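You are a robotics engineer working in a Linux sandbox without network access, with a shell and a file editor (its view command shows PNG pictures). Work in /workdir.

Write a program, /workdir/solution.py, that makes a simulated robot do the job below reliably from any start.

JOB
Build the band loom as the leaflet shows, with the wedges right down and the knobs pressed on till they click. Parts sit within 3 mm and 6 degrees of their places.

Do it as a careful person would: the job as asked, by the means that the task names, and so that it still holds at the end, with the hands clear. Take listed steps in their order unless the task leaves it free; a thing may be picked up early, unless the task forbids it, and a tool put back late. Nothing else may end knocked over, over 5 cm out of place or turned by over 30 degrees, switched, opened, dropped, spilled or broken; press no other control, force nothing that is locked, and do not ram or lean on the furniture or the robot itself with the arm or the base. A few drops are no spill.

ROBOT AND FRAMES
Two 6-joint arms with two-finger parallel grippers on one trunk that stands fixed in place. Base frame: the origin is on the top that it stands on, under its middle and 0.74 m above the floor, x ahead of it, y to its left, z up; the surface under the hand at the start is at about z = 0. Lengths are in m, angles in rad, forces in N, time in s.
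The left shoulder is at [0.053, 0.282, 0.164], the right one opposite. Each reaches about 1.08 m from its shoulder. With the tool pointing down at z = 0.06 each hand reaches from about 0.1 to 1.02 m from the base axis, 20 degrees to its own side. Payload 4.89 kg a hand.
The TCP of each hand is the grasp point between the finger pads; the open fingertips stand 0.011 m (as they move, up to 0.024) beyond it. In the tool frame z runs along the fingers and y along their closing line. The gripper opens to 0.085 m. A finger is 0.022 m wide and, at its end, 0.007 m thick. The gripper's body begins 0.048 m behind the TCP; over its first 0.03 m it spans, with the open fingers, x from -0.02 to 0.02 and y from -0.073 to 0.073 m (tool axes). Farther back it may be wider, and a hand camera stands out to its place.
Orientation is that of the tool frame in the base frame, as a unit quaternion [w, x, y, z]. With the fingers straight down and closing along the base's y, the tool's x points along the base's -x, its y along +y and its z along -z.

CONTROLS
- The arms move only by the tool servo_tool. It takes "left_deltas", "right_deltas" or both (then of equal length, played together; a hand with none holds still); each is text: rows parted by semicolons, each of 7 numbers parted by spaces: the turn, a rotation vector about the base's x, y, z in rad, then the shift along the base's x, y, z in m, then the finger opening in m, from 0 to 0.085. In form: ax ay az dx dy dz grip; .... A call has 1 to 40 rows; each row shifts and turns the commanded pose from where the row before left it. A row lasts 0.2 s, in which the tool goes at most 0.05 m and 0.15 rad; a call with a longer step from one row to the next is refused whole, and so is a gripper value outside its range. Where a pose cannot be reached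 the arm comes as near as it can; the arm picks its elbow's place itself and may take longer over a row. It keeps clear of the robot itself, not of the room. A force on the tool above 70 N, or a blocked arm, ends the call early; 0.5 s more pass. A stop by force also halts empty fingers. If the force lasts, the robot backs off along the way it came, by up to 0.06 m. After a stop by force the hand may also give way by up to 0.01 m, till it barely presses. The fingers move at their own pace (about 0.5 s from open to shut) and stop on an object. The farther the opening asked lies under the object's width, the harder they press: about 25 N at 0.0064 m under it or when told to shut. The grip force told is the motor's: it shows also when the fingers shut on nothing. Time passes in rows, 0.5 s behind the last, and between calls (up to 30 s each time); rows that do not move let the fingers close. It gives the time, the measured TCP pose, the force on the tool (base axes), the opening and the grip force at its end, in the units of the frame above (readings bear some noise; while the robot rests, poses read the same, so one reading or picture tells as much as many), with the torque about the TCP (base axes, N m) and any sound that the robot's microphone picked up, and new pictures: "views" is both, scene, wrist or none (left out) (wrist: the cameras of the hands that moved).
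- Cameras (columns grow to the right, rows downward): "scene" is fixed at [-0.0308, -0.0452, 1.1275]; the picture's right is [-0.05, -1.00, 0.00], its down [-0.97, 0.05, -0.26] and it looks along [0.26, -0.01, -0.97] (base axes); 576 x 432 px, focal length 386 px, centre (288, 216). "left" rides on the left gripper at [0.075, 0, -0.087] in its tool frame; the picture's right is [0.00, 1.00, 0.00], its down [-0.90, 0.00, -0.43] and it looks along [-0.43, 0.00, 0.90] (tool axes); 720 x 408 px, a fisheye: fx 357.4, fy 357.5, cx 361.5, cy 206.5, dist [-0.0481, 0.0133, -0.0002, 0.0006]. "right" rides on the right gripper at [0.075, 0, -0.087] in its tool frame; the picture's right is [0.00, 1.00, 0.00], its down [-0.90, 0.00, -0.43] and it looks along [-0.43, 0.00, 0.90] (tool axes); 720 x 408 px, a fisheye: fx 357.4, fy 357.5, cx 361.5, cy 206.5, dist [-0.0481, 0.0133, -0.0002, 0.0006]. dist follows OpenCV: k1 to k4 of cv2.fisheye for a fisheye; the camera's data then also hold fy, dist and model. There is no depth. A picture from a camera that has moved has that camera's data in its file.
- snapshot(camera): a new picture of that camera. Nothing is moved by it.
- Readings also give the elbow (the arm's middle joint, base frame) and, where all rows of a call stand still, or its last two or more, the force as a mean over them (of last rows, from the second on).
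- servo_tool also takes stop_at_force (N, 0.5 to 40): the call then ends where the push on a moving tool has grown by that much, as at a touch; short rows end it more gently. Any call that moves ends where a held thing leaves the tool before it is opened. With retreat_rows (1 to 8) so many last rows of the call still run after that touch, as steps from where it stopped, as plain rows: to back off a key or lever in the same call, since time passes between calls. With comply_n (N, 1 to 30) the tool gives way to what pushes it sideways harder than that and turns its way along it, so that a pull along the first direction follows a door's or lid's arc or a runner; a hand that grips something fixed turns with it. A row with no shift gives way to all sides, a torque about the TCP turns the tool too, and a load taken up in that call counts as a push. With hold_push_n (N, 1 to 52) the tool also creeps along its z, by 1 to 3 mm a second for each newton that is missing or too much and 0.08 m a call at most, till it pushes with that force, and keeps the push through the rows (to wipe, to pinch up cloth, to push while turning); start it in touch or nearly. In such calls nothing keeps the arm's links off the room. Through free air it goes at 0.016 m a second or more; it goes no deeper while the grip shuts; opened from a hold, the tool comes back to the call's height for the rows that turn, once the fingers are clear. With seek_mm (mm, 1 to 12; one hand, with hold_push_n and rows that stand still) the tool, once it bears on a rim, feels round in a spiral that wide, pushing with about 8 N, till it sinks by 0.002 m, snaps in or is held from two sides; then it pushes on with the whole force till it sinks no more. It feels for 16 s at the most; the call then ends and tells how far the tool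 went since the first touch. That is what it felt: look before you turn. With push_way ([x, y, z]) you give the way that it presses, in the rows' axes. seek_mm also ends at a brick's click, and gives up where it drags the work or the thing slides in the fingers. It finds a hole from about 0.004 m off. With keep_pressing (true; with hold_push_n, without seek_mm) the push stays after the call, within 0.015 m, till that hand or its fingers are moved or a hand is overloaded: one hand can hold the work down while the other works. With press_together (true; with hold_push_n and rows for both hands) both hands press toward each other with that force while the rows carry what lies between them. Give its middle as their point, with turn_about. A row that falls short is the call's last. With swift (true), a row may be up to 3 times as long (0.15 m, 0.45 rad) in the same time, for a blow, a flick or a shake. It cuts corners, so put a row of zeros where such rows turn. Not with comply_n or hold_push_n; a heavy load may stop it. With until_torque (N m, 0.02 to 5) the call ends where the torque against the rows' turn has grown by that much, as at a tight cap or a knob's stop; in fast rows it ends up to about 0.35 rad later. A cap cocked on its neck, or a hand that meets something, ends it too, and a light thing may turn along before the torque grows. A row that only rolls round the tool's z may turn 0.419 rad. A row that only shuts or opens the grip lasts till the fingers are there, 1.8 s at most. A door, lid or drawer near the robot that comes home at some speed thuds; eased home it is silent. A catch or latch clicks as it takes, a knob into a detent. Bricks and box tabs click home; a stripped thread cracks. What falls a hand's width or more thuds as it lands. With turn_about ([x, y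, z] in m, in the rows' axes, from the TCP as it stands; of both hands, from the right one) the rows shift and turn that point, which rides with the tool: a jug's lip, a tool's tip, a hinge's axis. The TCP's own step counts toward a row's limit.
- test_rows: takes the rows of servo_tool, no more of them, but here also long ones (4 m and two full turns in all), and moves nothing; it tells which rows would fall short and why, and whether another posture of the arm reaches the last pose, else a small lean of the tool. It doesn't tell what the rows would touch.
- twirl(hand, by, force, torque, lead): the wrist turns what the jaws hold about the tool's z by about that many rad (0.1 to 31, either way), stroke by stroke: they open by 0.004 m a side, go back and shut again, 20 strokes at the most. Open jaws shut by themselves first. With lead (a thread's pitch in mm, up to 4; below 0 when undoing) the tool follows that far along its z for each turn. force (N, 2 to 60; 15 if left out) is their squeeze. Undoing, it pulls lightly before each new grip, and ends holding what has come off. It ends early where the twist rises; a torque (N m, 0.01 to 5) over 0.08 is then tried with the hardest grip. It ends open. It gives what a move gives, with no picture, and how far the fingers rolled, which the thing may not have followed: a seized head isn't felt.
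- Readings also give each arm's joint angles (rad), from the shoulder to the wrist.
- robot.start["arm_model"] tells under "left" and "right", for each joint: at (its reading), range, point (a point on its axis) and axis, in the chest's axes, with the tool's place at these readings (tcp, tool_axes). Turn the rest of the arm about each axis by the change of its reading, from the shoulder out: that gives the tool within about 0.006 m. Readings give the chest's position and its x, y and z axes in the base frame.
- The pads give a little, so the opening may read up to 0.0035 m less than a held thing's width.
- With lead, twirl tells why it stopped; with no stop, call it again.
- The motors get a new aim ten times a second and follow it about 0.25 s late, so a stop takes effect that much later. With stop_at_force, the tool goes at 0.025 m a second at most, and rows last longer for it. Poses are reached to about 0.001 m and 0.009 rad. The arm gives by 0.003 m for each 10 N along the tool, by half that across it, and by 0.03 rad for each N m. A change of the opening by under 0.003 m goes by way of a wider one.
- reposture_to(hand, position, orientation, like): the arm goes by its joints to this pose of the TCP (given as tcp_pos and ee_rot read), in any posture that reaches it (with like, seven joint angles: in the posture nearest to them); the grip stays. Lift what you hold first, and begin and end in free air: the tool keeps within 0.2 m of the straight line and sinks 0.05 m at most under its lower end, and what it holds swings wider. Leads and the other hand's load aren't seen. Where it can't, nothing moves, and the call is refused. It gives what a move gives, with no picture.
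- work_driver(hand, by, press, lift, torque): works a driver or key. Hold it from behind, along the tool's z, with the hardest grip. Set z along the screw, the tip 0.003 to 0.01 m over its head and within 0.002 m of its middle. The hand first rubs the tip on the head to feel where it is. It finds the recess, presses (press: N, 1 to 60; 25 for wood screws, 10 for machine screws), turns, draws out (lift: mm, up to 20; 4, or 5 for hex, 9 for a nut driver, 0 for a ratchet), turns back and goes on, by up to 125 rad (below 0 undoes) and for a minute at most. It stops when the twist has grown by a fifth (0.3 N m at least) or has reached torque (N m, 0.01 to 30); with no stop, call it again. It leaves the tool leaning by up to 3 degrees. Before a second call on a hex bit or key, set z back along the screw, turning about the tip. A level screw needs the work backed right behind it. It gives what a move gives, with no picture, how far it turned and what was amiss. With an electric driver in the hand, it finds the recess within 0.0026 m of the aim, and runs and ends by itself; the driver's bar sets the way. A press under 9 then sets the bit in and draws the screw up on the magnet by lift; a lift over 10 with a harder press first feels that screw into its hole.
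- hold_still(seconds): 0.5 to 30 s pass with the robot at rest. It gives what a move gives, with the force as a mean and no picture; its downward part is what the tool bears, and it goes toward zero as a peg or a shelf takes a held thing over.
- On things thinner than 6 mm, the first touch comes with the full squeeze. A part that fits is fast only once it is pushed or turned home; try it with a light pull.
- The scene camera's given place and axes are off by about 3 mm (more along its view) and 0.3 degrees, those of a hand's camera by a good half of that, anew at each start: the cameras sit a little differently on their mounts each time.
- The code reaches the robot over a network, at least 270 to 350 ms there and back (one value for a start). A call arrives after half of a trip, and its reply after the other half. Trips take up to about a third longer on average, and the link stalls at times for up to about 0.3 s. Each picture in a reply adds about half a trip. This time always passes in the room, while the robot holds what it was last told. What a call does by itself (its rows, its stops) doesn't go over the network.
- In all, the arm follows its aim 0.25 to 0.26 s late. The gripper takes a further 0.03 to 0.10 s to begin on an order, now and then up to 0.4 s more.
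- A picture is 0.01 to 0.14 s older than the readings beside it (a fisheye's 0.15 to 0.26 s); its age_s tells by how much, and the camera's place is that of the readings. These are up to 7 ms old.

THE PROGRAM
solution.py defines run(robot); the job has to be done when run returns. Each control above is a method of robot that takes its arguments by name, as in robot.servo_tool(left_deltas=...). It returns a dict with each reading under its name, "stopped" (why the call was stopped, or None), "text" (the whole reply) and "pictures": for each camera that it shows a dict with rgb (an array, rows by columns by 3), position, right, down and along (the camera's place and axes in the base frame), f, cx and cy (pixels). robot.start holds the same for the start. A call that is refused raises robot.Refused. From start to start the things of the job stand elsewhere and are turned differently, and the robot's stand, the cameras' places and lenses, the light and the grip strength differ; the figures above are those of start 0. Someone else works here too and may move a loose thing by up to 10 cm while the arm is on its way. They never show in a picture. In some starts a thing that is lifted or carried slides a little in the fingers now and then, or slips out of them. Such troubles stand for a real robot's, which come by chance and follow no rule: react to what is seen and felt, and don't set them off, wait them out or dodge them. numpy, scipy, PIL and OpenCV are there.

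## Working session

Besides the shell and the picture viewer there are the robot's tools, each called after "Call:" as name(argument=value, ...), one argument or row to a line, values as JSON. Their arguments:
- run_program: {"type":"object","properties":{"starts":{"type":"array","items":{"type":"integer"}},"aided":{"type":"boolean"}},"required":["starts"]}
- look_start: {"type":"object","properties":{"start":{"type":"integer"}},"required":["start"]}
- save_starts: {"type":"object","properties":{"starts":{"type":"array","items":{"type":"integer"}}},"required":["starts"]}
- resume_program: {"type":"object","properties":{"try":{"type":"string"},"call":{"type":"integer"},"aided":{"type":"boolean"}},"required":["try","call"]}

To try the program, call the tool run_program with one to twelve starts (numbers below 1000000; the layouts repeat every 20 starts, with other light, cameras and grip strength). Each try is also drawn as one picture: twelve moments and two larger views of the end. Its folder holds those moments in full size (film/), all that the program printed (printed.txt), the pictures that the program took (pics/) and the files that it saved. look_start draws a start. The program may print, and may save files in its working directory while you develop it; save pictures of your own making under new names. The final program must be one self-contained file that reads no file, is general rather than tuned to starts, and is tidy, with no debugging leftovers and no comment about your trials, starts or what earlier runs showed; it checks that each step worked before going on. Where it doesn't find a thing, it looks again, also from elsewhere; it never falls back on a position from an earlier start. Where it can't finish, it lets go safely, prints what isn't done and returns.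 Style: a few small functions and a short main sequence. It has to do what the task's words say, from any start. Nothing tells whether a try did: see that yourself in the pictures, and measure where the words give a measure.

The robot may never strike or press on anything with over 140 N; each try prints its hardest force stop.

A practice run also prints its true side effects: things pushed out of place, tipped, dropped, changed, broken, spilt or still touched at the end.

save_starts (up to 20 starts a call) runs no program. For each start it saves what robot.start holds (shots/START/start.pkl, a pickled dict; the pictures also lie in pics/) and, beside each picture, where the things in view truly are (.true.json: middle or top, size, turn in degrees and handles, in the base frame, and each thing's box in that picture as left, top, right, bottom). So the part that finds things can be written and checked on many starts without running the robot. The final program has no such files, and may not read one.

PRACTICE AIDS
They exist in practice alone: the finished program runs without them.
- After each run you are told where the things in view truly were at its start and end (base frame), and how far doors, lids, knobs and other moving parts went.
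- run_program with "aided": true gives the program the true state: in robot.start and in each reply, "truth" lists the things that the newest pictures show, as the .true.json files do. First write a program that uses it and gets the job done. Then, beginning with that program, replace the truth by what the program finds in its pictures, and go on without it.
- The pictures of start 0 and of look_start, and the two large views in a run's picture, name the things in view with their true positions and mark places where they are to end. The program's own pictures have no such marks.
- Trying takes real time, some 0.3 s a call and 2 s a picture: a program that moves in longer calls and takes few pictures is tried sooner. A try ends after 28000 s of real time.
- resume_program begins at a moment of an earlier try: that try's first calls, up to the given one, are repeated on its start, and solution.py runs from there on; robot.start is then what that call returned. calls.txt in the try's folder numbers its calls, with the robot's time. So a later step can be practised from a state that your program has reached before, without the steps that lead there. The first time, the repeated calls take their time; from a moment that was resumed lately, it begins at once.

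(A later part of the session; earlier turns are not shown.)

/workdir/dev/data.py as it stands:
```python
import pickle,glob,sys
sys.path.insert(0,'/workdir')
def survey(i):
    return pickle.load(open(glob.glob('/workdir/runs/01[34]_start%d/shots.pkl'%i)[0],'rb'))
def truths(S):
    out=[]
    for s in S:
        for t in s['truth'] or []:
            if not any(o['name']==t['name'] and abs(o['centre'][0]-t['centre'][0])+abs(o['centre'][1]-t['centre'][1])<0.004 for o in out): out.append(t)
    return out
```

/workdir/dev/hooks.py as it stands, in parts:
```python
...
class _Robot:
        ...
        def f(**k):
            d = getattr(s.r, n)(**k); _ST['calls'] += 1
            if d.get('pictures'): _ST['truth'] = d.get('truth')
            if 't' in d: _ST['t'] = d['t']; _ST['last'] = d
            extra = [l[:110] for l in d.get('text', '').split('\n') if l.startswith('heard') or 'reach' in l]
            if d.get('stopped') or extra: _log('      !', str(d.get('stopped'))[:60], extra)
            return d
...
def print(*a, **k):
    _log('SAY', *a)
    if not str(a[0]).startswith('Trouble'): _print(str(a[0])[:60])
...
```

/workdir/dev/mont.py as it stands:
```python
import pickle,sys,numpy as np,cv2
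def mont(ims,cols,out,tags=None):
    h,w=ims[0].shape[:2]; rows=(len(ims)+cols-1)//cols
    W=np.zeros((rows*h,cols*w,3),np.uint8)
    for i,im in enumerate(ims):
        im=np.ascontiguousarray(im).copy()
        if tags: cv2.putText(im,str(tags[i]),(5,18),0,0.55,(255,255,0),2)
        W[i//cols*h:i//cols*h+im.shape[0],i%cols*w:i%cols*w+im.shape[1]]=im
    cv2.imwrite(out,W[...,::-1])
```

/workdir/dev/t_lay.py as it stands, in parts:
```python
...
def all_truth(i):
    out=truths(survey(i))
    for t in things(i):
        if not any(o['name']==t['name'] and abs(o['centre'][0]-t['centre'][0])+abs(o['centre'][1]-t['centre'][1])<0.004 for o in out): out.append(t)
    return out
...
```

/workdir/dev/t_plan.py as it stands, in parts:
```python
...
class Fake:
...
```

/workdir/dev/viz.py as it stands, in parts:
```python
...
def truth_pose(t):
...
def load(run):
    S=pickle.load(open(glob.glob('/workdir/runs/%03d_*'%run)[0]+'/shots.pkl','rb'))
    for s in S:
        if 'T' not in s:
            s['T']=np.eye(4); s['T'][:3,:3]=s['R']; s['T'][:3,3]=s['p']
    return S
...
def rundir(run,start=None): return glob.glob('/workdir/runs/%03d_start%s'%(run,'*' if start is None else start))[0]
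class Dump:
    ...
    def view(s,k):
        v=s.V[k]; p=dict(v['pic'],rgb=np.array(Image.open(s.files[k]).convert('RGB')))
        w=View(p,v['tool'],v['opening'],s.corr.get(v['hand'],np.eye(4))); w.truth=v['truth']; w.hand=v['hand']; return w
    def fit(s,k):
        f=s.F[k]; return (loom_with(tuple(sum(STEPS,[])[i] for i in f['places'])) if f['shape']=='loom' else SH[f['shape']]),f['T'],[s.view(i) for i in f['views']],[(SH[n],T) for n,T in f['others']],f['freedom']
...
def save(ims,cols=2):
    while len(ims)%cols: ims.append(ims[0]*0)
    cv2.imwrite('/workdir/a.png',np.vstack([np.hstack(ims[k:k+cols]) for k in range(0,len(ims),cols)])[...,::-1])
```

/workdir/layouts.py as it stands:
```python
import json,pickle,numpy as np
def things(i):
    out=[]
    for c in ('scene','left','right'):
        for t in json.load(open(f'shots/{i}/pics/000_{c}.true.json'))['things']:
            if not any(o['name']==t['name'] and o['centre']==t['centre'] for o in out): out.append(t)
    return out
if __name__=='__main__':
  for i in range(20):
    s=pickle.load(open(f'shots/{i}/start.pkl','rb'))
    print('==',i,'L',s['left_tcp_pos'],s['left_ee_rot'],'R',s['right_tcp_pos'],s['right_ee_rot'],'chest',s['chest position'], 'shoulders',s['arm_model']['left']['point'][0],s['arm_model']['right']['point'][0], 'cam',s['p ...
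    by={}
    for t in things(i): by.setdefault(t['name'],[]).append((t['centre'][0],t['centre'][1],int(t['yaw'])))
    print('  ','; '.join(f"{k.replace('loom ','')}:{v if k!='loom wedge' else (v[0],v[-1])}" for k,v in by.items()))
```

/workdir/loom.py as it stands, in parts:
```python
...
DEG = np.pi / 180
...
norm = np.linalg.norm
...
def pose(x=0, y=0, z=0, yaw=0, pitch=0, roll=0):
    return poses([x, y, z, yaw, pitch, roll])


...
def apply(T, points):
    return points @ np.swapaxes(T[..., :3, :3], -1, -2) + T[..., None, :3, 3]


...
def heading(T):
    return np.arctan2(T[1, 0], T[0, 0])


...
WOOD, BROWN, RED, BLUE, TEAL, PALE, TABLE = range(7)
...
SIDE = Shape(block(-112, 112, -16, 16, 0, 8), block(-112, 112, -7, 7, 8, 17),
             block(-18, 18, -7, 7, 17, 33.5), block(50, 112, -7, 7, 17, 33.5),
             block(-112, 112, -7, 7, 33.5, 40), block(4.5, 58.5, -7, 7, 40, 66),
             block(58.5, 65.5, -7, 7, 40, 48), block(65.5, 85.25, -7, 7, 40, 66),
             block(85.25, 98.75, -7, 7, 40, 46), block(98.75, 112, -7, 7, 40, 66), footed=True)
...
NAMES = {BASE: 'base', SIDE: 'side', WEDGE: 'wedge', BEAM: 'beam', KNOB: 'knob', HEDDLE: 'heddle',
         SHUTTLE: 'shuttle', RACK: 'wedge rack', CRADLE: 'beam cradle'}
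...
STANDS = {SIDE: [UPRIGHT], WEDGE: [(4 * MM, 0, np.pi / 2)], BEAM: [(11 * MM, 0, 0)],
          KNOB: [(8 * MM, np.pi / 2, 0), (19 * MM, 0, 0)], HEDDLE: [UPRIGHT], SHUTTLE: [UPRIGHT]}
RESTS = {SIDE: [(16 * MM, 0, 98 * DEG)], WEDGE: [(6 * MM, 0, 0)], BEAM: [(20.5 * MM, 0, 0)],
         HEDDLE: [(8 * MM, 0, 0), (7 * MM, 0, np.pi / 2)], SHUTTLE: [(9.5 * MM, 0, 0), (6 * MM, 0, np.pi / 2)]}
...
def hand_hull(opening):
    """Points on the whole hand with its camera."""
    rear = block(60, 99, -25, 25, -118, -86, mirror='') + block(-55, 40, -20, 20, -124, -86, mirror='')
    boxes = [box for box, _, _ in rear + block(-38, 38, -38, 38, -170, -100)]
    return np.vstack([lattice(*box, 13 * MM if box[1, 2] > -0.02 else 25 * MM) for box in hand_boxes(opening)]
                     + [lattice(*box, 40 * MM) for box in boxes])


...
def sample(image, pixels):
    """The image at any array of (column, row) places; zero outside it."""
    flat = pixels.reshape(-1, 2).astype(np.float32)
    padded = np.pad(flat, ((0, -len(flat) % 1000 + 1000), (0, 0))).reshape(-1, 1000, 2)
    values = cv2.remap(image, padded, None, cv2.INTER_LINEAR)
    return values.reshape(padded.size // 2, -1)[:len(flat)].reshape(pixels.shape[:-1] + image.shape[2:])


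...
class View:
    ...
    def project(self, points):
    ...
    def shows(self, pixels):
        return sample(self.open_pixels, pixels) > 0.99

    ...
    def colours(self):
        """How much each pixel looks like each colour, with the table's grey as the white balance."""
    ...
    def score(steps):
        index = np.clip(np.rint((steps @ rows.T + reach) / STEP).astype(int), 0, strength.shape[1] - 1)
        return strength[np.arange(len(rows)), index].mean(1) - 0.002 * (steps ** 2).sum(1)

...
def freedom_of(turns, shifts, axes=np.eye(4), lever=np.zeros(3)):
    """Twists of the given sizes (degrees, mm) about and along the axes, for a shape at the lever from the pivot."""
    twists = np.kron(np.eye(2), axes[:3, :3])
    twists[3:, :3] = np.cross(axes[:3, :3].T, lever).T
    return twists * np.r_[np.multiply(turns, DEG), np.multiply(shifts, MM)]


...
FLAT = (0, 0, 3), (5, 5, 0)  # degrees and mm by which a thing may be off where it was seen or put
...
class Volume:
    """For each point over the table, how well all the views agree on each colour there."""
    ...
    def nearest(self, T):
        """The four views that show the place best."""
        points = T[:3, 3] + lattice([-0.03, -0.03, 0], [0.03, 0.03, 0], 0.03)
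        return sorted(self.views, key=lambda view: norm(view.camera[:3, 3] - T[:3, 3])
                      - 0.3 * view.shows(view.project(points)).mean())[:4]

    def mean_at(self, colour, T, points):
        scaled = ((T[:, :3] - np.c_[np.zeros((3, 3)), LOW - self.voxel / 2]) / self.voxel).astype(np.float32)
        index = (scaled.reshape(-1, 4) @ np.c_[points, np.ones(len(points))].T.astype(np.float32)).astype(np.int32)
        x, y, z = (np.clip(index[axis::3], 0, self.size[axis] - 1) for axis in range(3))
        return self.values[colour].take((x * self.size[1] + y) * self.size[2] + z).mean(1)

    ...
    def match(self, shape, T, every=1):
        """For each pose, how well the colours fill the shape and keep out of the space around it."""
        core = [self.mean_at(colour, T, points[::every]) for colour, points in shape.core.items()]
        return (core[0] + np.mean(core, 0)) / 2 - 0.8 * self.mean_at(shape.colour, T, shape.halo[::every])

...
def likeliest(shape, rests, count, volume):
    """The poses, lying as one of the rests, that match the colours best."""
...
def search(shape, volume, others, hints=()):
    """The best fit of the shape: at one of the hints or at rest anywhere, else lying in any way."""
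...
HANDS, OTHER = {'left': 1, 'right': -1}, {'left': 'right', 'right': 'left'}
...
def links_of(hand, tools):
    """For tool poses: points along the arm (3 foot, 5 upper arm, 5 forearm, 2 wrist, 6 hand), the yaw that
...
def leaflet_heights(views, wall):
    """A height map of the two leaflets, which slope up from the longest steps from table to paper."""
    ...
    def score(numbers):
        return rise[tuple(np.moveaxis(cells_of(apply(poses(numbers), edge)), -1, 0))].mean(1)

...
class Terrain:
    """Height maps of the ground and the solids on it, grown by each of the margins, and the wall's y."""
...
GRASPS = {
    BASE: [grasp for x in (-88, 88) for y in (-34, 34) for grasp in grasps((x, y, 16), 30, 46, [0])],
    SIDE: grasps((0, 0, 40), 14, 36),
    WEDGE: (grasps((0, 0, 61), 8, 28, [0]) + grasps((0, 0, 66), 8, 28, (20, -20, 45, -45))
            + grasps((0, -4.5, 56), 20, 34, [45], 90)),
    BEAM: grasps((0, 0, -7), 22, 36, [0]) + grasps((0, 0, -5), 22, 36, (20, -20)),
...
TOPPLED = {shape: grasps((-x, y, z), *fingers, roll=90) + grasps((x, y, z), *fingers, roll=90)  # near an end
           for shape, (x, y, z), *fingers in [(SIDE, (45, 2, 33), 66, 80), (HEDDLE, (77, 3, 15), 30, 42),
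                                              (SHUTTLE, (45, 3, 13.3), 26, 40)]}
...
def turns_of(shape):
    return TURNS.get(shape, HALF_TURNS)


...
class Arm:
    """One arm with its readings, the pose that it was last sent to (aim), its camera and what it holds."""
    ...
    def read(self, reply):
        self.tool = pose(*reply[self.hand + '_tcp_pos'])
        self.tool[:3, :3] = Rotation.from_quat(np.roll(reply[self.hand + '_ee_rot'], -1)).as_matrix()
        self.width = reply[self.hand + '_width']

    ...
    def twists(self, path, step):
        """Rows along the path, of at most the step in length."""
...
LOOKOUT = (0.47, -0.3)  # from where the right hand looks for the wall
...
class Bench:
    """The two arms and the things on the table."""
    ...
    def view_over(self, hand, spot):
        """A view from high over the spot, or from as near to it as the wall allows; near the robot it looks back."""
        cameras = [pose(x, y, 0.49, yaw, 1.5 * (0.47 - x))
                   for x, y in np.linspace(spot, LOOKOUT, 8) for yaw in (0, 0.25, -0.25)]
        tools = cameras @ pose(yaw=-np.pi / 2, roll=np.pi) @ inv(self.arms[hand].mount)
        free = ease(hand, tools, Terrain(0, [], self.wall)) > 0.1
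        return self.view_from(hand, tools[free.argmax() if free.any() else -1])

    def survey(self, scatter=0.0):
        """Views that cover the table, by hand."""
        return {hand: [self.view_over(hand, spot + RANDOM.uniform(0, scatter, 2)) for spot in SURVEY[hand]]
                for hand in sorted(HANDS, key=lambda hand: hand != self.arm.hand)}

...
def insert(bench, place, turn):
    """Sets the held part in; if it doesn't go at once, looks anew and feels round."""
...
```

View /workdir/runs/027_start90/film.png

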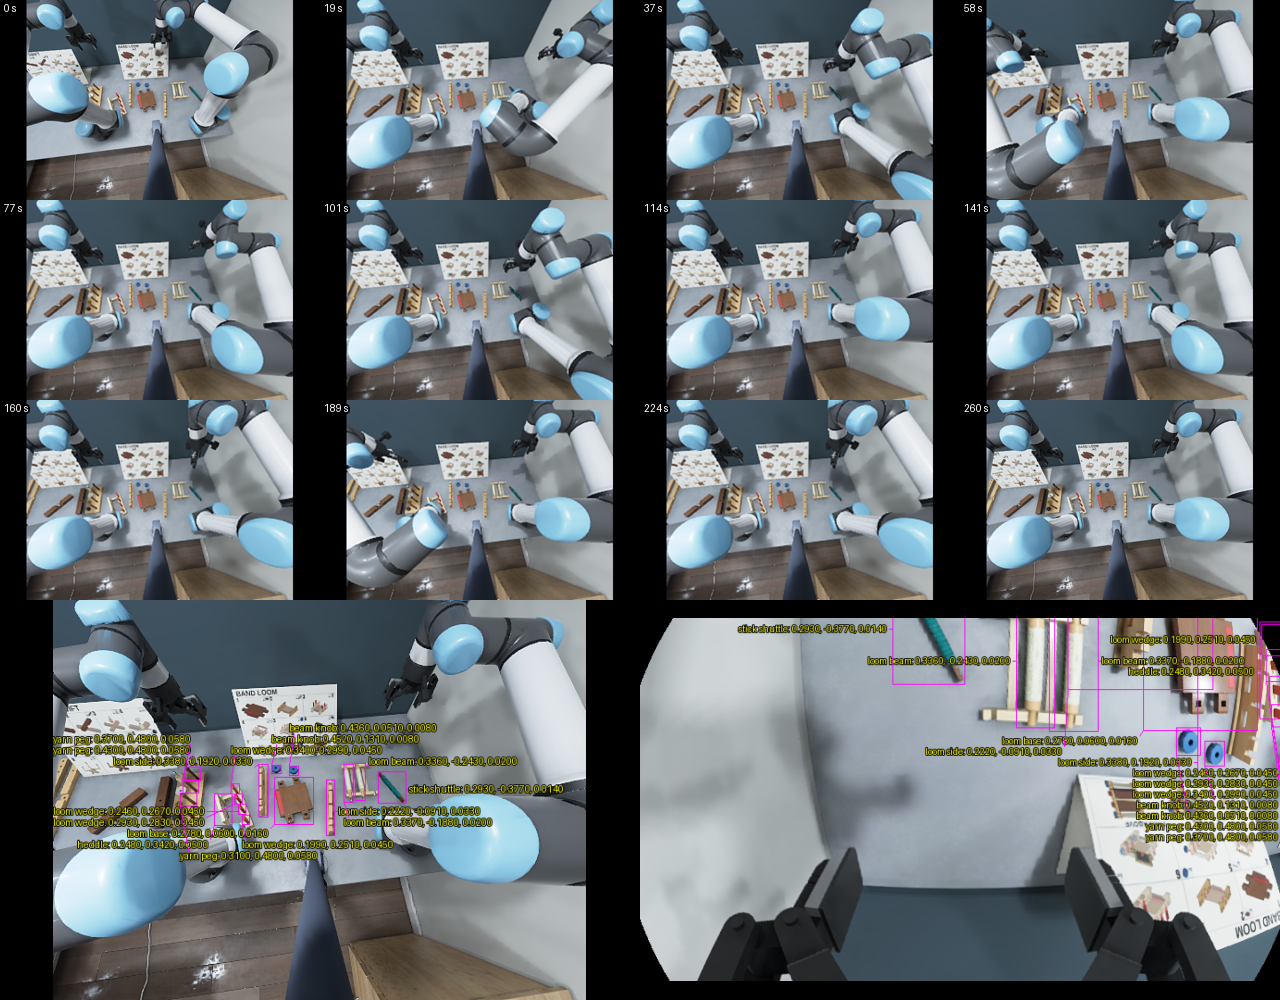

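```bash
cd /workdir; export OMP_NUM_THREADS=1; cat > dev/t_sweep.py <<'E'
"""turn of the shoulder along the survey"""
import sys; A=sys.argv[1:]; sys.argv[1:]=[]
exec(open('/workdir/dev/t_plan.py').read())
F=Fake(10); b=Bench(F); F.b=b; b.fixed[:]=0.29; b.wall=float(A[0]) if A else -0.58
r0=loom.route
def r1(hand,start,goal,*a):
    r=r0(hand,start,goal,*a); P=links_of(hand,np.array([start]+r))[0]; d=P[:,3]-P[:,2]; t=HANDS[hand]*np.degrees(np.arctan2(d[:,0],-HANDS[hand]*d[:,1]))*HANDS[hand]
    print(hand,goal[:3,3].round(2),'rows',len(b.arm.twists(r,0.045)),'turn',t[::max(1,len(t)//12)].round().astype(int),'max %d'%t.max()); return r
loom.route=r1
b.view_over('right',LOOKOUT); b.survey()
E
python3 dev/t_sweep.py; python3 - <<'E'
import sys; sys.path.insert(0,'/workdir/dev'); sys.argv[1:]=[]
from t_lay import *
for I in range(20):
    tt=all_truth(I); h=[t for t in tt if t['name']=='heddle'][0]; T=truth_pose(h)[1]
    P=apply(T,np.c_[np.linspace(-.0635,.0635,20),np.zeros(20),np.zeros(20)])[:,:2]; o='%d'%I
    for s in (1,-1):
        d=P-[0.06,0.42*s]; r=norm(d,axis=1); k=r.argmin()
        if r[k]<0.26: o+=' heddle %s r%.0f turn %.0f'%('L' if s>0 else 'R',r[k]*1000,np.degrees(np.arctan2(d[k,0],-s*d[k,1])))
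        for t in tt:
            d=np.array(t['centre'][:2])-[0.06,0.42*s]
            if t['centre'][2]>0.047 and t['name']!='heddle' and norm(d)<0.26: o+=' | %s %s r%.0f turn %.0f'%(t['name'],'L' if s>0 else 'R',norm(d)*1000,np.degrees(np.arctan2(d[0],-s*d[1])))
    print(o)
E
```

```text
right [ 0.56 -0.07  0.44] rows 28 turn [  9   9   5   1  -3  -7 -11 -15 -18 -21 -23 -25 -26 -27 -27 -27] max 8
right [ 0.5  -0.34  0.44] rows 59 turn [-27 -27 -28 -29 -29 -28 -26 -23 -19 -15 -11  -7  -2   2   6  10  13  16
  17  16  14  14] max 16
right [ 0.38 -0.35  0.42] rows 6 turn [14 14 14 14 14 15 15] max 15
right [ 0.56 -0.09  0.44] rows 65 turn [ 15  15  14  11   6  -1  -9 -16 -23 -27 -27 -25] max 15
right [0.31 0.01 0.41] rows 10 turn [-25 -25 -27 -29 -32 -35 -37 -40 -43 -46 -46] max -24
right [0.3  0.15 0.41] rows 7 turn [-46 -46 -48 -51 -53 -55 -56 -56] max -45
right [0.56 0.15 0.44] rows 10 turn [-56 -56 -55 -53 -52 -50 -48 -47 -45 -44 -44] max -44
right [ 0.42 -0.34  0.35] rows 38 turn [-44 -44 -44 -43 -41 -40 -38 -36 -33 -31 -28 -25 -21 -17 -14  -9  -5  -1
   4   9   9] max 8
left [0.51 0.41 0.42] rows 32 turn [ 9  9 10 12 14 17 20 23 25 25 24 21 21] max 25
left [0.33 0.29 0.42] rows 59 turn [21 21 25 28 29 28 26 23 19 16 12  8  4  1 -2 -4 -6 -6 -5 -4 -2 -2] max 28
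left [0.51 0.15 0.42] rows 9 turn [ -2  -2  -6 -10 -13 -15 -18 -19 -21 -21] max -1
left [0.25 0.13 0.42] rows 10 turn [-21 -21 -22 -24 -26 -27 -30 -32 -34 -37 -37] max -20
left [0.39 0.01 0.42] rows 8 turn [-37 -37 -38 -39 -40 -41 -41 -42 -42] max -36
0 heddle L r196 turn 31 | yarn peg L r253 turn 81 | yarn peg L r194 turn 78
1 heddle L r221 turn 74 | yarn peg L r257 turn 103
2 heddle L r222 turn 60 | yarn peg L r250 turn 92
3 heddle L r209 turn 56 | yarn peg L r257 turn 103
4 heddle L r151 turn 71 | yarn peg L r257 turn 103
5 heddle L r209 turn 48 | yarn peg L r250 turn 92
6 heddle L r190 turn 37 | yarn peg L r253 turn 81 | yarn peg L r194 turn 78
7 heddle L r249 turn 69 | yarn peg L r257 turn 103
8
9 heddle L r226 turn 25 | yarn peg L r253 turn 81 | yarn peg L r194 turn 78
10 heddle L r157 turn 50 | yarn peg L r257 turn 103
11 heddle L r210 turn 44
12 | yarn peg L r257 turn 103
13 | yarn peg L r253 turn 81 | yarn peg L r194 turn 78
14
15 heddle L r248 turn 57 | yarn peg L r257 turn 103
16 | yarn peg L r200 turn 93
17
18 heddle L r177 turn 78
19 heddle L r181 turn 45 | yarn peg L r253 turn 81 | yarn peg L r194 turn 78
```

```bash
cd /workdir; export OMP_NUM_THREADS=1; python3 - <<'E'
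s=open('/workdir/dev/t_sweep.py').read()
s=s.replace("r0=loom.route\n","""class R: start=pickle.load(open('/workdir/shots/10/start.pkl','rb'))
for h in HANDS: b.arms[h].mount=Arm(R,h).mount
r0=loom.route
""").replace("t[::max(1,len(t)//12)]","t[::max(1,len(t)//6)]")
open('/workdir/dev/t_sweep.py','w').write(s)
E
python3 dev/t_sweep.py; python3 - <<'E'
import pickle,numpy as np
for i in range(20):
    s=pickle.load(open(f'/workdir/shots/{i}/start.pkl','rb')); print(i,np.round(np.degrees([s['left_joint angles'][0],s['right_joint angles'][0]])),np.round(s['left_tcp_pos'],2),np.round(s['right_tcp_pos'],2),end=' | ')
print(s['arm_model']['left'])
E
```

```text
right [ 0.44 -0.31  0.38] rows 29 turn [ 9  8 11 15 17 10] max 16
right [ 0.44 -0.46  0.38] rows 7 turn [10 10 16 21 27 32 37 37] max 37
right [ 0.33 -0.46  0.38] rows 6 turn [37 37 40 44 48 53 53] max 52
right [ 0.44 -0.33  0.38] rows 7 turn [53 53 43 35 27 20 15 15] max 52
right [ 0.26 -0.24  0.39] rows 59 turn [ 15  22  18   5  -8 -18 -19 -15] max 22
right [ 0.32 -0.21  0.38] rows 5 turn [-15 -15 -17 -19 -20 -20] max -14
right [ 0.44 -0.08  0.38] rows 7 turn [-20 -20 -24 -27 -29 -31 -33 -33] max -20
right [ 0.42 -0.34  0.35] rows 26 turn [-33 -33 -29 -22 -14  -4   5   9] max 8
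left [0.44 0.42 0.38] rows 32 turn [ 9 10 16 23 30 32 29] max 31
left [0.26 0.29 0.39] rows 59 turn [29 37 33 20  5 -6 -9 -5] max 37
left [0.44 0.16 0.38] rows 9 turn [ -5  -5 -10 -13 -16 -19 -20 -22 -23 -23] max -4
left [0.17 0.14 0.4 ] rows 10 turn [-23 -23 -25 -27 -29 -32 -35 -38 -41 -45 -45] max -22
left [0.31 0.02 0.38] rows 8 turn [-45 -45 -46 -46 -47 -47 -47 -48 -48] max -45
0 [3. 2.] [0.65 0.26 0.3 ] [ 0.49 -0.27  0.3 ] | 1 [-4. 13.] [0.51 0.31 0.26] [ 0.61 -0.15  0.28] | 2 [12. -2.] [0.53 0.18 0.32] [ 0.56 -0.31  0.29] | 3 [ 4. 20.] [0.5  0.25 0.33] [ 0.55 -0.1   0.31] | 4 [-20.  19.] [0.63 0.48 0.26] [ 0.55 -0.11  0.29] | 5 [1. 6.] [0.59 0.27 0.26] [ 0.55 -0.24  0.3 ] | 6 [ 11. -12.] [0.62 0.18 0.3 ] [ 0.68 -0.42  0.28] | 7 [-10.  19.] [0.64 0.39 0.31] [ 0.55 -0.12  0.31] | 8 [ 40. -32.] [ 0.39 -0.03  0.33] [ 0.39 -0.47  0.32] | 9 [19. -5.] [0.55 0.11 0.32] [ 0.62 -0.33  0.31] | 10 [-5. 19.] [0.5  0.33 0.34] [ 0.55 -0.11  0.35] | 11 [-3. -2.] [0.57 0.31 0.33] [ 0.61 -0.31  0.33] | 12 [-3. 17.] [0.65 0.32 0.29] [ 0.55 -0.13  0.28] | 13 [19.  2.] [0.55 0.12 0.35] [ 0.49 -0.27  0.34] | 14 [ 38. -73.] [ 0.39 -0.    0.35] [ 0.31 -0.79  0.28] | 15 [-4. 19.] [0.66 0.32 0.28] [ 0.55 -0.11  0.31] | 16 [11. 14.] [0.57 0.18 0.34] [ 0.54 -0.16  0.33] | 17 [-28.  23.] [0.53 0.52 0.32] [ 0.56 -0.07  0.25] | 18 [-36.  41.] [0.49 0.57 0.27] [0.39 0.04 0.33] | 19 [12. -8.] [0.53 0.18 0.27] [ 0.6  -0.36  0.33] | {'at': [0.21293, 0.06248, 0.0, 1.70484, 1.76732, 1.5708, 0.21276], 'range': [[-2.96706, 2.96706], [-1.65806, 1.95477], [0.0, 0.0], [0.03491, 2.86234], [-1.15192, 4.76475], [-2.96706, 2.96706], [-3.05433, 3.05433]], 'point': [[0.06, 0.42, 0.0], [0.0308, 0.2851, 0.0], [0.0308, 0.2851, 0.0], [0.0845, 0.4076, 0.4242], [0.4602, 0.3263, 0.3477], [0.4334, 0.2022, 0.3477], [0.5311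, 0.181, 0.2477]], 'axis': [[0.0, 0.0, -1.0], [0.2113, 0.9774, 0.0], [0.0, 0.0, 0.0], [0.2113, 0.9774, 0.0], [-0.2113, -0.9774, 0.0], [0.9774, -0.2113, -0.0001], [0.0001, 0.0001, 1.0]], 'slides': [False, False, False, False, False, False, False], 'tcp': [0.5311, 0.181, 0.1056], 'tool_axes': [[-1.0, 0.0003, 0.0001], [0.0003, 1.0, -0.0001], [-0.0001, -0.0001, -1.0]]}
```

```bash
cd /workdir; export OMP_NUM_THREADS=1; python3 - <<'E'
import cv2,numpy as np
ims=[]
for d in ['027_start86','027_start88','027_start89','027_start91','026_start94','027_start97']:
    g=cv2.imread(f'runs/{d}/ground.png')[130:500]
    for s in (1,-1): cv2.circle(g,(int(999-(0.42*s+1.1)/0.002),int(549-130-0.26/0.002)),95,(0,0,255),1)
    ims.append(cv2.resize(g,None,fx=.7,fy=.7,interpolation=cv2.INTER_AREA))
cv2.imwrite('a.png',np.vstack([np.hstack(ims[k:k+2]) for k in (0,2,4)]))
E
```

```text
(no output)
```

View /workdir/a.png

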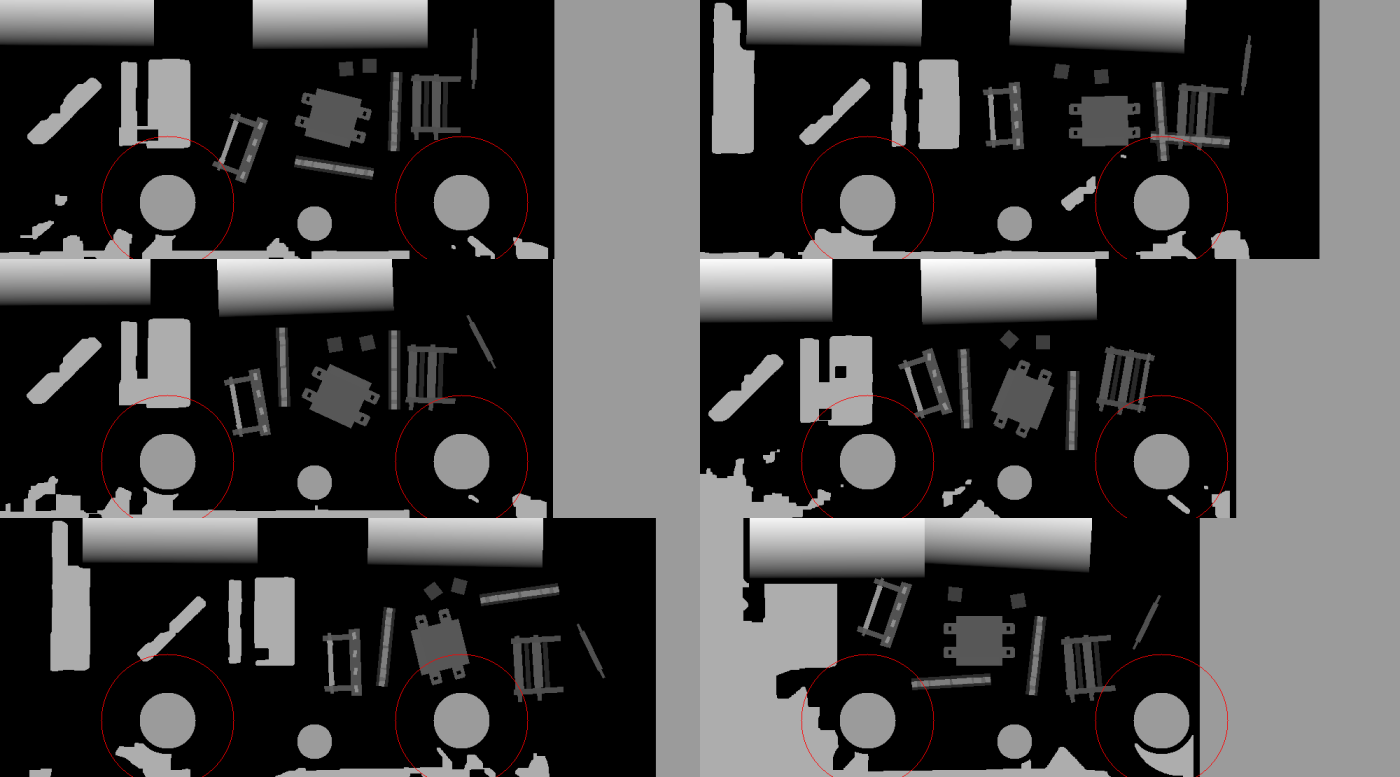

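```bash
cd /workdir; export OMP_NUM_THREADS=1; grep -E "search|SAY|site" runs/027_start88/log.txt | cut -c1-120 | head -20; cat > /tmp/s.py <<'E'
import sys; sys.path.insert(0,'/workdir/dev')
from viz import *
D=Dump(rundir(27,97)); ims=[]
for k in (7,8):
    v=D.view(k); print(v.camera[:3,3].round(2))
    ims+= [cv2.resize(v.picture['rgb'],None,fx=.8,fy=.8), cv2.resize((np.dstack([v.colours[RED],v.colours[WOOD],v.colours[TABLE]])*255).astype(np.uint8),None,fx=.8,fy=.8)]
D=Dump(rundir(27,88))
for k in (4,5):
    v=D.view(k); print(v.camera[:3,3].round(2))
    ims+= [cv2.resize(v.picture['rgb'],None,fx=.8,fy=.8), cv2.resize((np.dstack([v.colours[RED],v.colours[WOOD],v.colours[TABLE]])*255).astype(np.uint8),None,fx=.8,fy=.8)]
save(ims,2)
E
rm a.png; python3 /tmp/s.py
```

```text
[29]   search base q0.39 n2128 at 294 -253 0 err -1 5 0
[42]   search kit q0.57 n1692 at 306 33 0 err 0 1 -0
[42]   search knob q0.59 n432 at 436 -133 8 err -0 1 0
[42]   search knob q0.58 n460 at 421 -247 8 err -0 1 0
[42]   search shuttle q0.61 n466 at 453 -660 0 err -1 1 -1
[42]   search side q0.59 n1419 at 293 -417 0 err -1 1 0
[42]   search side q0.20 n1351 at 242 -501 0 err -52 -83 0
[42]   search beam q0.54 n732 at 312 -534 20 err -0 2 1
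[42]   search beam q0.54 n586 at 316 -478 20 err -1 2 1
[42]   search beam cradle q0.66 n978 at 313 -533 0 err -1 -0 -0
[49]   search side q0.24 n1264 at 294 -430 0 err 0 -12 -0
[49] site 34 69 82
[103] SAY Trouble: the side is not where it was.
[112]   search side q0.14 n992 at 335 -520 0 err 76 -342 0
[138]   search side q0.53 n1779 at 119 -229 0 err -0 1 0
[304] SAY The loom is built.
[0.47 0.42 0.49]
[0.31 0.3  0.49]
[ 0.25 -0.22  0.49]
[ 0.24 -0.08  0.49]
```

View /workdir/a.png

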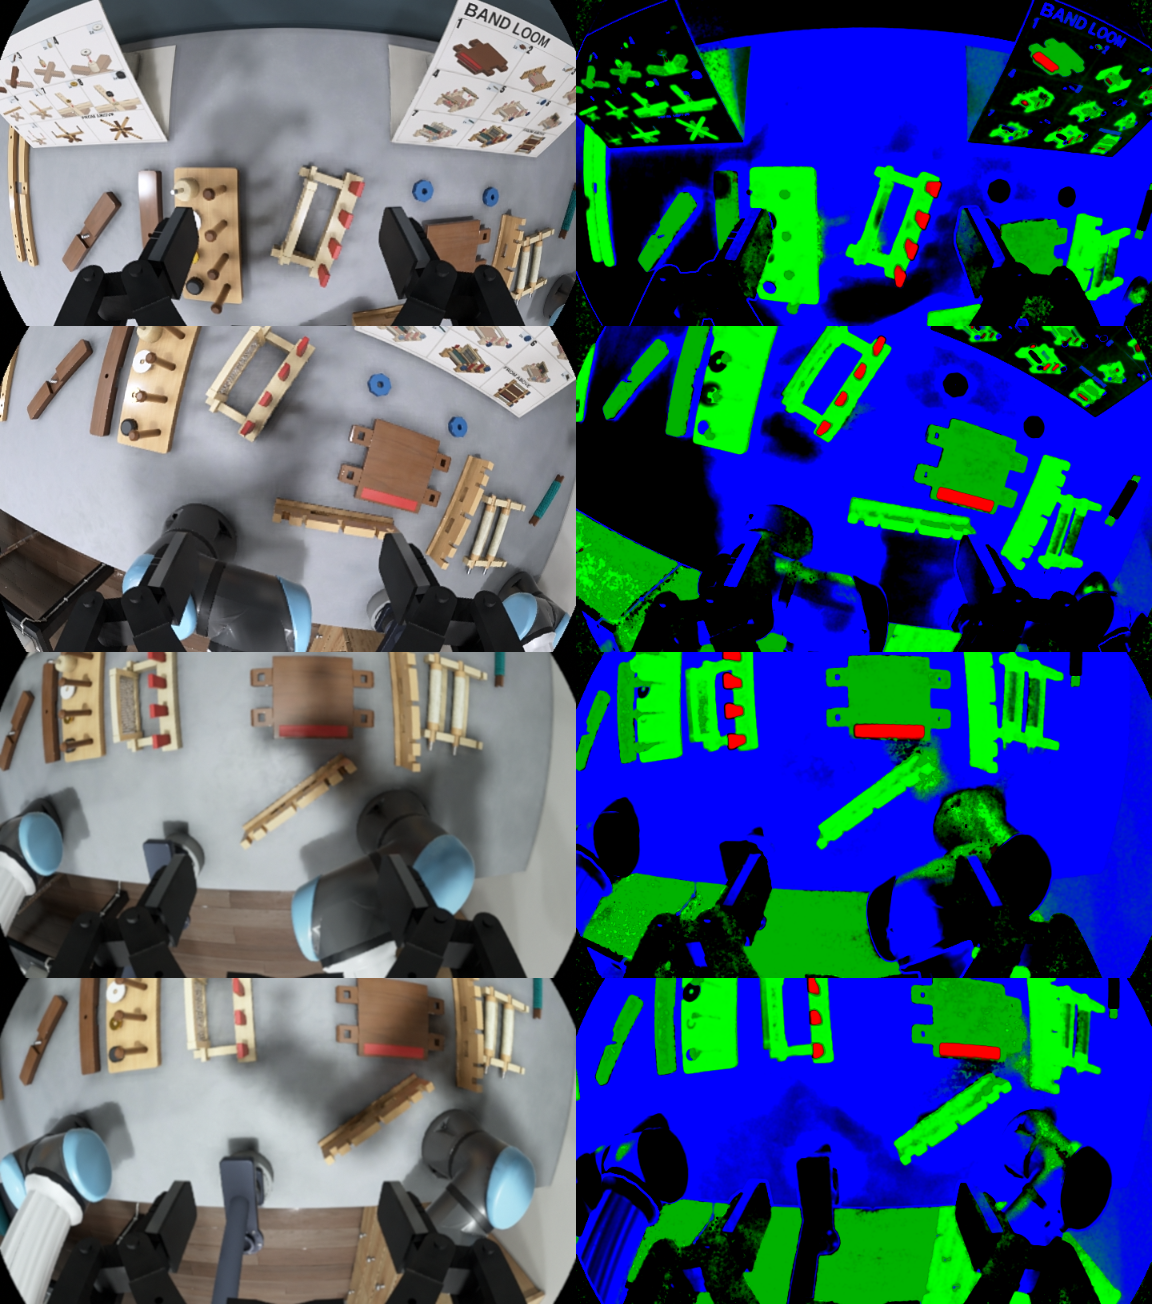

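```bash
cd /workdir; export OMP_NUM_THREADS=1; cat > /tmp/s.py <<'E'
import sys; sys.path.insert(0,'/workdir/dev')
from viz import *
D=Dump(rundir(27,88)); V=[D.view(k) for k,v in enumerate(D.V) if v['call']<=42][1:]
vol=Volume(V); T=pose(0.119,-0.229,0,127*DEG); f=fit(SIDE,T,vol.nearest(T),[],freedom_of(*FLAT)); print(f.quality,vol.match(SIDE,f.pose[None]))
P=apply(f.pose,SIDE.core[WOOD]); H=apply(f.pose,SIDE.halo)
for v in V:
    px=v.project(P); s=v.shows(px); print(v.hand,v.camera[:3,3].round(2),s.mean().round(2),sample(v.colours[WOOD],px)[s].mean().round(2) if s.any() else '')
print(vol.mean_at(WOOD,f.pose[None],SIDE.core[WOOD]),vol.mean_at(WOOD,f.pose[None],SIDE.halo))
for t in (pose(0.293,-0.417,0,184*DEG),): print(vol.match(SIDE,t[None]))
c=likeliest(SIDE,STANDS[SIDE]+RESTS[SIDE],8,vol); print([(np.round(T[:3,3]*1000).tolist()) for T in c], vol.match(SIDE,c).round(2))
E
python3 /tmp/s.py; cat > /tmp/l.py <<'E'
import sys; sys.path.insert(0,'/workdir/dev')
from viz import *
import re
c0=loom.climb
def c1(score,*a,**k):
    r=c0(score,*a,**k); print('(%.0f %.0f %.0f) %.3f'%(*r[0,:2]*1000,r[0,3]/DEG,score(r[:1])[0]),end='  '); return r
loom.climb=c1
for d in sorted(glob.glob('/workdir/runs/027_*'))+glob.glob('/workdir/runs/026_start[89][45]'):
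    log=open(d+'/log.txt').read(); m=re.search(r'\[(\d+)\] calibrate',log)
    if not m: continue
    D=Dump(d); V=[D.view(k) for k,v in enumerate(D.V) if v['call']<=int(m.group(1))][1:]
    print(d[-2:],end=' '); leaflet_heights(V,float(re.findall(r'wall (\S+)',log)[1])); print({t['name'][:4]:(t['centre'][:2],t['yaw']) for v in D.V for t in v['truth'] or [] if 'leaflet' in t['name']})
E
python3 /tmp/l.py
```

```text
0.5961745124766882 [0.37267888]
right [ 0.47 -0.58  0.49] 0.0 
right [ 0.31 -0.58  0.49] 1.0 0.0
right [ 0.47 -0.32  0.49] 0.0 
right [ 0.25 -0.22  0.49] 1.0 0.96
right [ 0.24 -0.08  0.49] 1.0 0.9
right [ 0.47 -0.08  0.49] 0.0 
left [0.47 0.42 0.49] 0.06 0.92
left [0.31 0.3  0.49] 0.23 0.83
left [0.47 0.16 0.49] 0.0 
left [0.24 0.14 0.49] 1.0 0.89
left [0.36 0.02 0.49] 0.17 0.79
left [ 0.32 -0.11  0.22] 0.71 0.93
left [ 0.27 -0.11  0.22] 0.87 0.91
left [ 0.19 -0.15  0.22] 0.58 0.86
right [ 0.36 -0.2   0.26] 0.0 
right [ 0.22 -0.24  0.26] 0.31 0.87
right [ 0.31 -0.28  0.27] 0.23 0.71
[0.6141581] [0.30184904]
[0.565007]
[[355.0, 155.0, 16.0], [325.0, 153.0, 16.0], [356.0, 222.0, 16.0], [358.0, 224.0, 16.0], [294.0, -394.0, 16.0], [367.0, 230.0, 16.0], [362.0, 168.0, 16.0], [385.0, 236.0, 16.0]] [0.68 0.66 0.64 0.64 0.62 0.62 0.62 0.61]
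86 (504 -73 0) 0.139  (513 708 -0) 0.136  {'loom': ([0.599, -0.07], -90.0)}
87 (482 55 -1) 0.136  (510 688 -1) 0.103  {'loom': ([0.578, 0.042], -91.0)}
88 (514 518 -1) 0.149  (502 -234 -3) 0.134  {'loom': ([0.596, -0.229], -92.0), 'swif': ([0.609, 0.5], -90.0)}
89 (511 719 -0) 0.136  (487 13 2) 0.108  {'loom': ([0.579, 0.018], -87.0)}
91 (462 769 -0) 0.119  (462 14 2) 0.114  {'loom': ([0.553, 0.011], -88.0)}
92 (518 23 -1) 0.130  (510 819 -0) 0.100  {'loom': ([0.612, 0.011], -90.0)}
97 (502 38 -3) 0.138  (472 497 0) 0.106  {'loom': ([0.597, 0.022], -93.0)}
94 (507 -402 -1) 0.142  (515 413 -0) 0.140  {'swif': ([0.609, 0.4], -90.0), 'loom': ([0.6, -0.395], -91.0)}
85 (512 768 0) 0.114  (522 101 -1) 0.091  {'loom': ([0.613, 0.096], -91.0)}
```

```bash
cd /workdir; export OMP_NUM_THREADS=1; cat > /tmp/g.py <<'E'
import sys; sys.path.insert(0,'/workdir')
from loom import *
ter=Terrain(0,[])
for shape in STANDS:
  for rest in STANDS[shape]+RESTS.get(shape,[]):
    T=pose(0.35,0.1,rest[0],0,rest[1],rest[2]); out=[]
    for G in (GRASPS[shape],TOPPLED.get(shape,[])):
      o=[]
      for g in G[::2]:
        tools=T@turns_of(shape)@g.tool; ok=tools[:,2,2]<-0.45
        z=np.array([apply(t,hand_hull(g.opening))[:,2].min() for t in tools]); z2=np.array([apply(t,hand_hull(g.width))[:,2].min() for t in tools])
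        if ok.any(): k=np.flatnonzero(ok)[z[ok].argmax()]; o.append('%d°:%.1f/%.1f'%(np.degrees(np.arccos(-tools[k,2,2])),z[k]*1000,z2[k]*1000))
      out.append(' '.join(o))
    print(NAMES[shape],np.round([rest[0]*1000,rest[1]/DEG,rest[2]/DEG]),' || '.join(out))
E
python3 /tmp/g.py; cat > /tmp/s.py <<'E'
import sys; sys.path.insert(0,'/workdir/dev')
from viz import *
ims=[]
for s,ks in ((97,(43,46)),(92,(39,42))):
    D=Dump(rundir(27,s)); ims+=[D.view(k).picture['rgb'] for k in ks]
save(ims,2)
E
rm a.png; python3 /tmp/s.py
```

```text
side [0. 0. 0.] 0°:41.4/40.0 20°:37.5/36.2 20°:37.5/36.2 || 
side [16.  0. 98.]  || 7°:7.2/3.9 21°:3.2/0.1 21°:3.2/0.1 7°:7.2/3.9 21°:3.2/0.1 21°:3.2/0.1
wedge [ 4.  0. 90.] 45°:-7.4/-8.3 || 
wedge [6. 0. 0.] 0°:67.7/67.0 20°:68.9/68.2 20°:68.9/68.2 45°:64.7/64.2 45°:64.7/64.2 45°:55.1/54.2 || 
beam [11.  0.  0.] 0°:5.2/4.0 20°:3.4/2.2 20°:3.4/2.2 || 
beam [20.  0.  0.] 0°:14.7/13.5 20°:12.9/11.7 20°:12.9/11.7 || 
knob [ 8. 90.  0.] 44°:3.0/1.5 0°:5.4/3.0 || 
knob [19.  0.  0.] 0°:16.1/14.0 45°:4.9/3.4 || 
heddle [0. 0. 0.] 0°:68.0/67.0 20°:64.2/63.2 20°:64.2/63.2 || 
heddle [8. 0. 0.] 0°:76.0/75.0 20°:72.2/71.2 20°:72.2/71.2 || 
heddle [ 7.  0. 90.]  || 0°:5.2/4.0 20°:1.4/0.2 20°:1.4/0.2 0°:5.2/4.0 20°:1.4/0.2 20°:1.4/0.2
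shuttle [0. 0. 0.] 0°:14.2/14.0 20°:10.4/10.2 20°:10.4/10.2 39°:7.1/6.9 40°:7.1/6.9 || 
shuttle [10.  0.  0.] 0°:23.7/23.5 20°:19.9/19.7 20°:19.9/19.7 39°:16.6/16.4 40°:16.6/16.4 || 
shuttle [ 6.  0. 90.]  || 0°:4.2/3.0 20°:0.4/-0.8 20°:0.4/-0.8 0°:4.2/3.0 20°:0.4/-0.8 20°:0.4/-0.8
```

View /workdir/a.png

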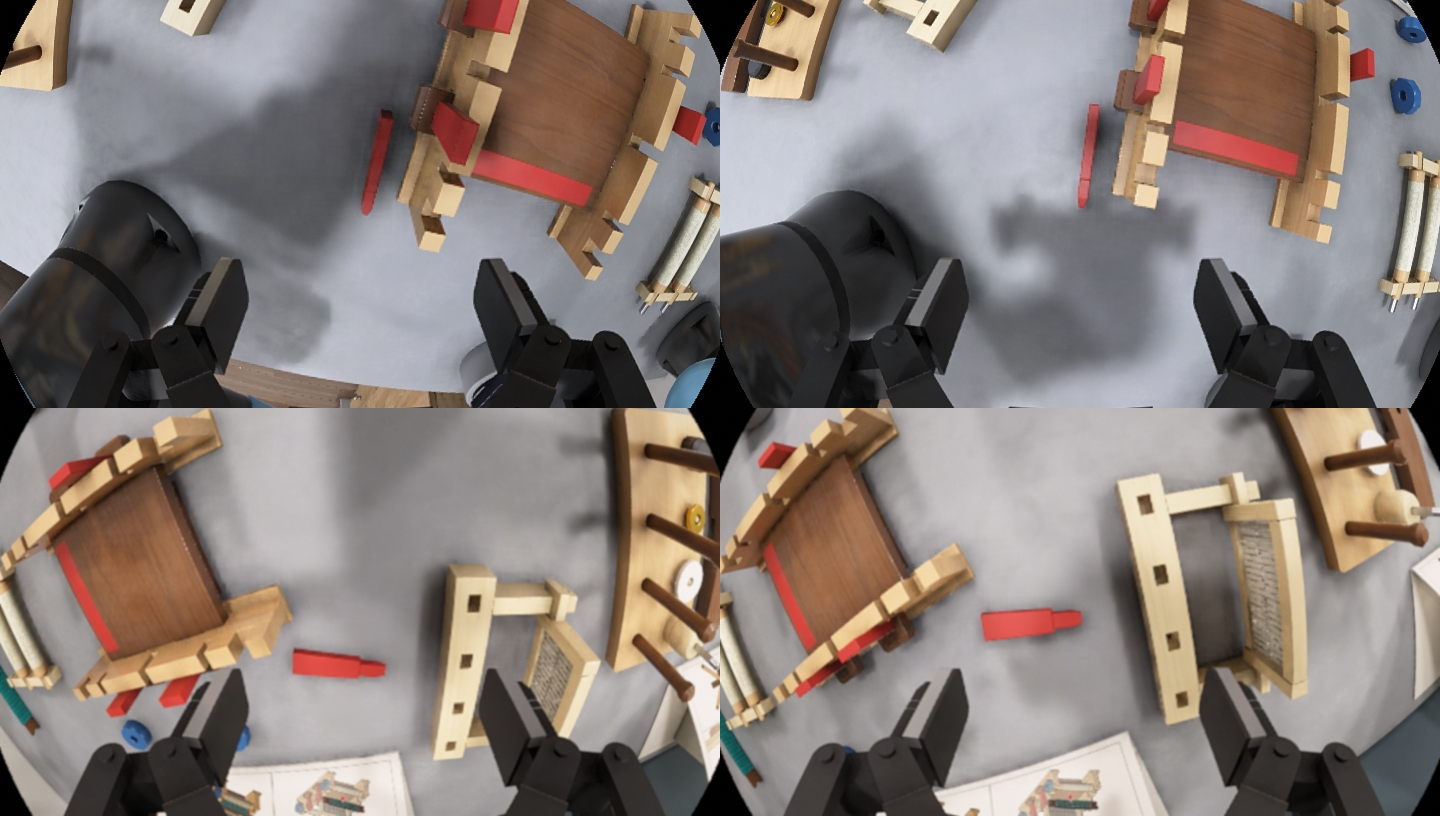

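```bash
cd /workdir; sed -n '/^\[244\] ASIDE/,/^\[275\]/p' runs/027_start87/log.txt | cut -c1-170 | head -40; cat > /tmp/s.py <<'E'
import sys; sys.path.insert(0,'/workdir/dev')
from viz import *
D=Dump(rundir(27,87))
for f in D.F[78:82]: print(f['who'],f['shape'],f['result'][0][:3,3].round(3),heading(f['result'][0])/DEG)
for k in (67,68): print(D.V[k]['tool'].round(2))
E
OMP_NUM_THREADS=1 python3 /tmp/s.py; sed -n 250,256p runs/027_start87/calls.txt; ls runs/027_start87/film
```

```text
[244] ASIDE shuttle
[244] PICK shuttle right at 203 -373 0 lean 39 cost 4.8 t=699 cpu=153
[247]     fit#78 take shuttle v67 q0.76 n92 d 0.5 0.8 -0.0 / 0.0 0.0 -0.1 err -1 0 -1
[249]     push 40 left 0.1 f -0.7 -1.3 -0.1
[250]     grip 0 -> 11.1
[252]       ! stopped in row 3 (right hand): the force on the tool changed []
[252]     push 33 left 32.6 f -0.2 -0.9 0.0
[252] SAY Trouble: the shuttle met something on its way down.
[254]       ! stopped in row 3 (right hand): the force on the tool changed []
[254]     push 35 left 34.4 f 7.0 -2.6 -1.0
[255]     wiggle 0.0 -> z 25.7 f 5.8 -0.2 2.8
[256]       ! stopped in row 15 (right hand): the force on the tool change []
[256]     push 29 left 1.9 f -0.1 -0.3 4.4
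[257]     grip 22 -> 21.5
[264]   search shuttle q0.58 n478 at 210 -373 0 err -2 -1 -1
[264] ASIDE shuttle
[264] PICK shuttle right at 210 -373 0 lean 39 cost 5.1 t=769 cpu=162
[266]     fit#79 take shuttle v71 q0.73 n92 d 0.4 0.4 -0.0 / 0.0 0.0 -0.1 err -1 -0 -1
[268]     push 40 left 0.1 f -0.2 0.0 0.2
[269]     grip 0 -> 10.9
[271]     push 31 left 2.9 f -0.4 2.4 7.5
[272]     grip 22 -> 21.7
[273] PICK shuttle right at 401 -248 0 lean 0 cost 4.9 t=800 cpu=163
[275]     fit#80 take shuttle v72 q0.61 n157 d 4.3 0.1 0.0 / 0.0 0.0 0.1 err -2 0 -1
take shuttle [ 0.204 -0.373  0.   ] -13.648730275767091
take shuttle [ 0.211 -0.372  0.   ] -15.03583108013008
take shuttle [ 0.402 -0.244  0.   ] 68.2620017912081
loom_frame loom [0.262 0.077 0.   ] -102.49220753644633
[[-0.74  0.24 -0.62  0.22]
 [ 0.18  0.97  0.15 -0.38]
 [ 0.64  0.   -0.77  0.08]
 [ 0.    0.    0.    1.  ]]
[[ 0.99 -0.16  0.01  0.25]
 [-0.16 -0.99 -0.   -0.38]
 [ 0.01 -0.   -1.    0.16]
 [ 0.    0.    0.    1.  ]]
250 715.0 s servo_tool
251 722.8 s servo_tool
252 724.2 s servo_tool
253 731.1 s servo_tool
254 732.5 s servo_tool
255 740.8 s servo_tool
256 745.0 s servo_tool
00_0s.png
01_34s.png
02_60s.png
03_97s.png
04_129s.png
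05_202s.png
06_294s.png
07_372s.png
08_472s.png
09_589s.png
10_731s.png
11_905s.png
```

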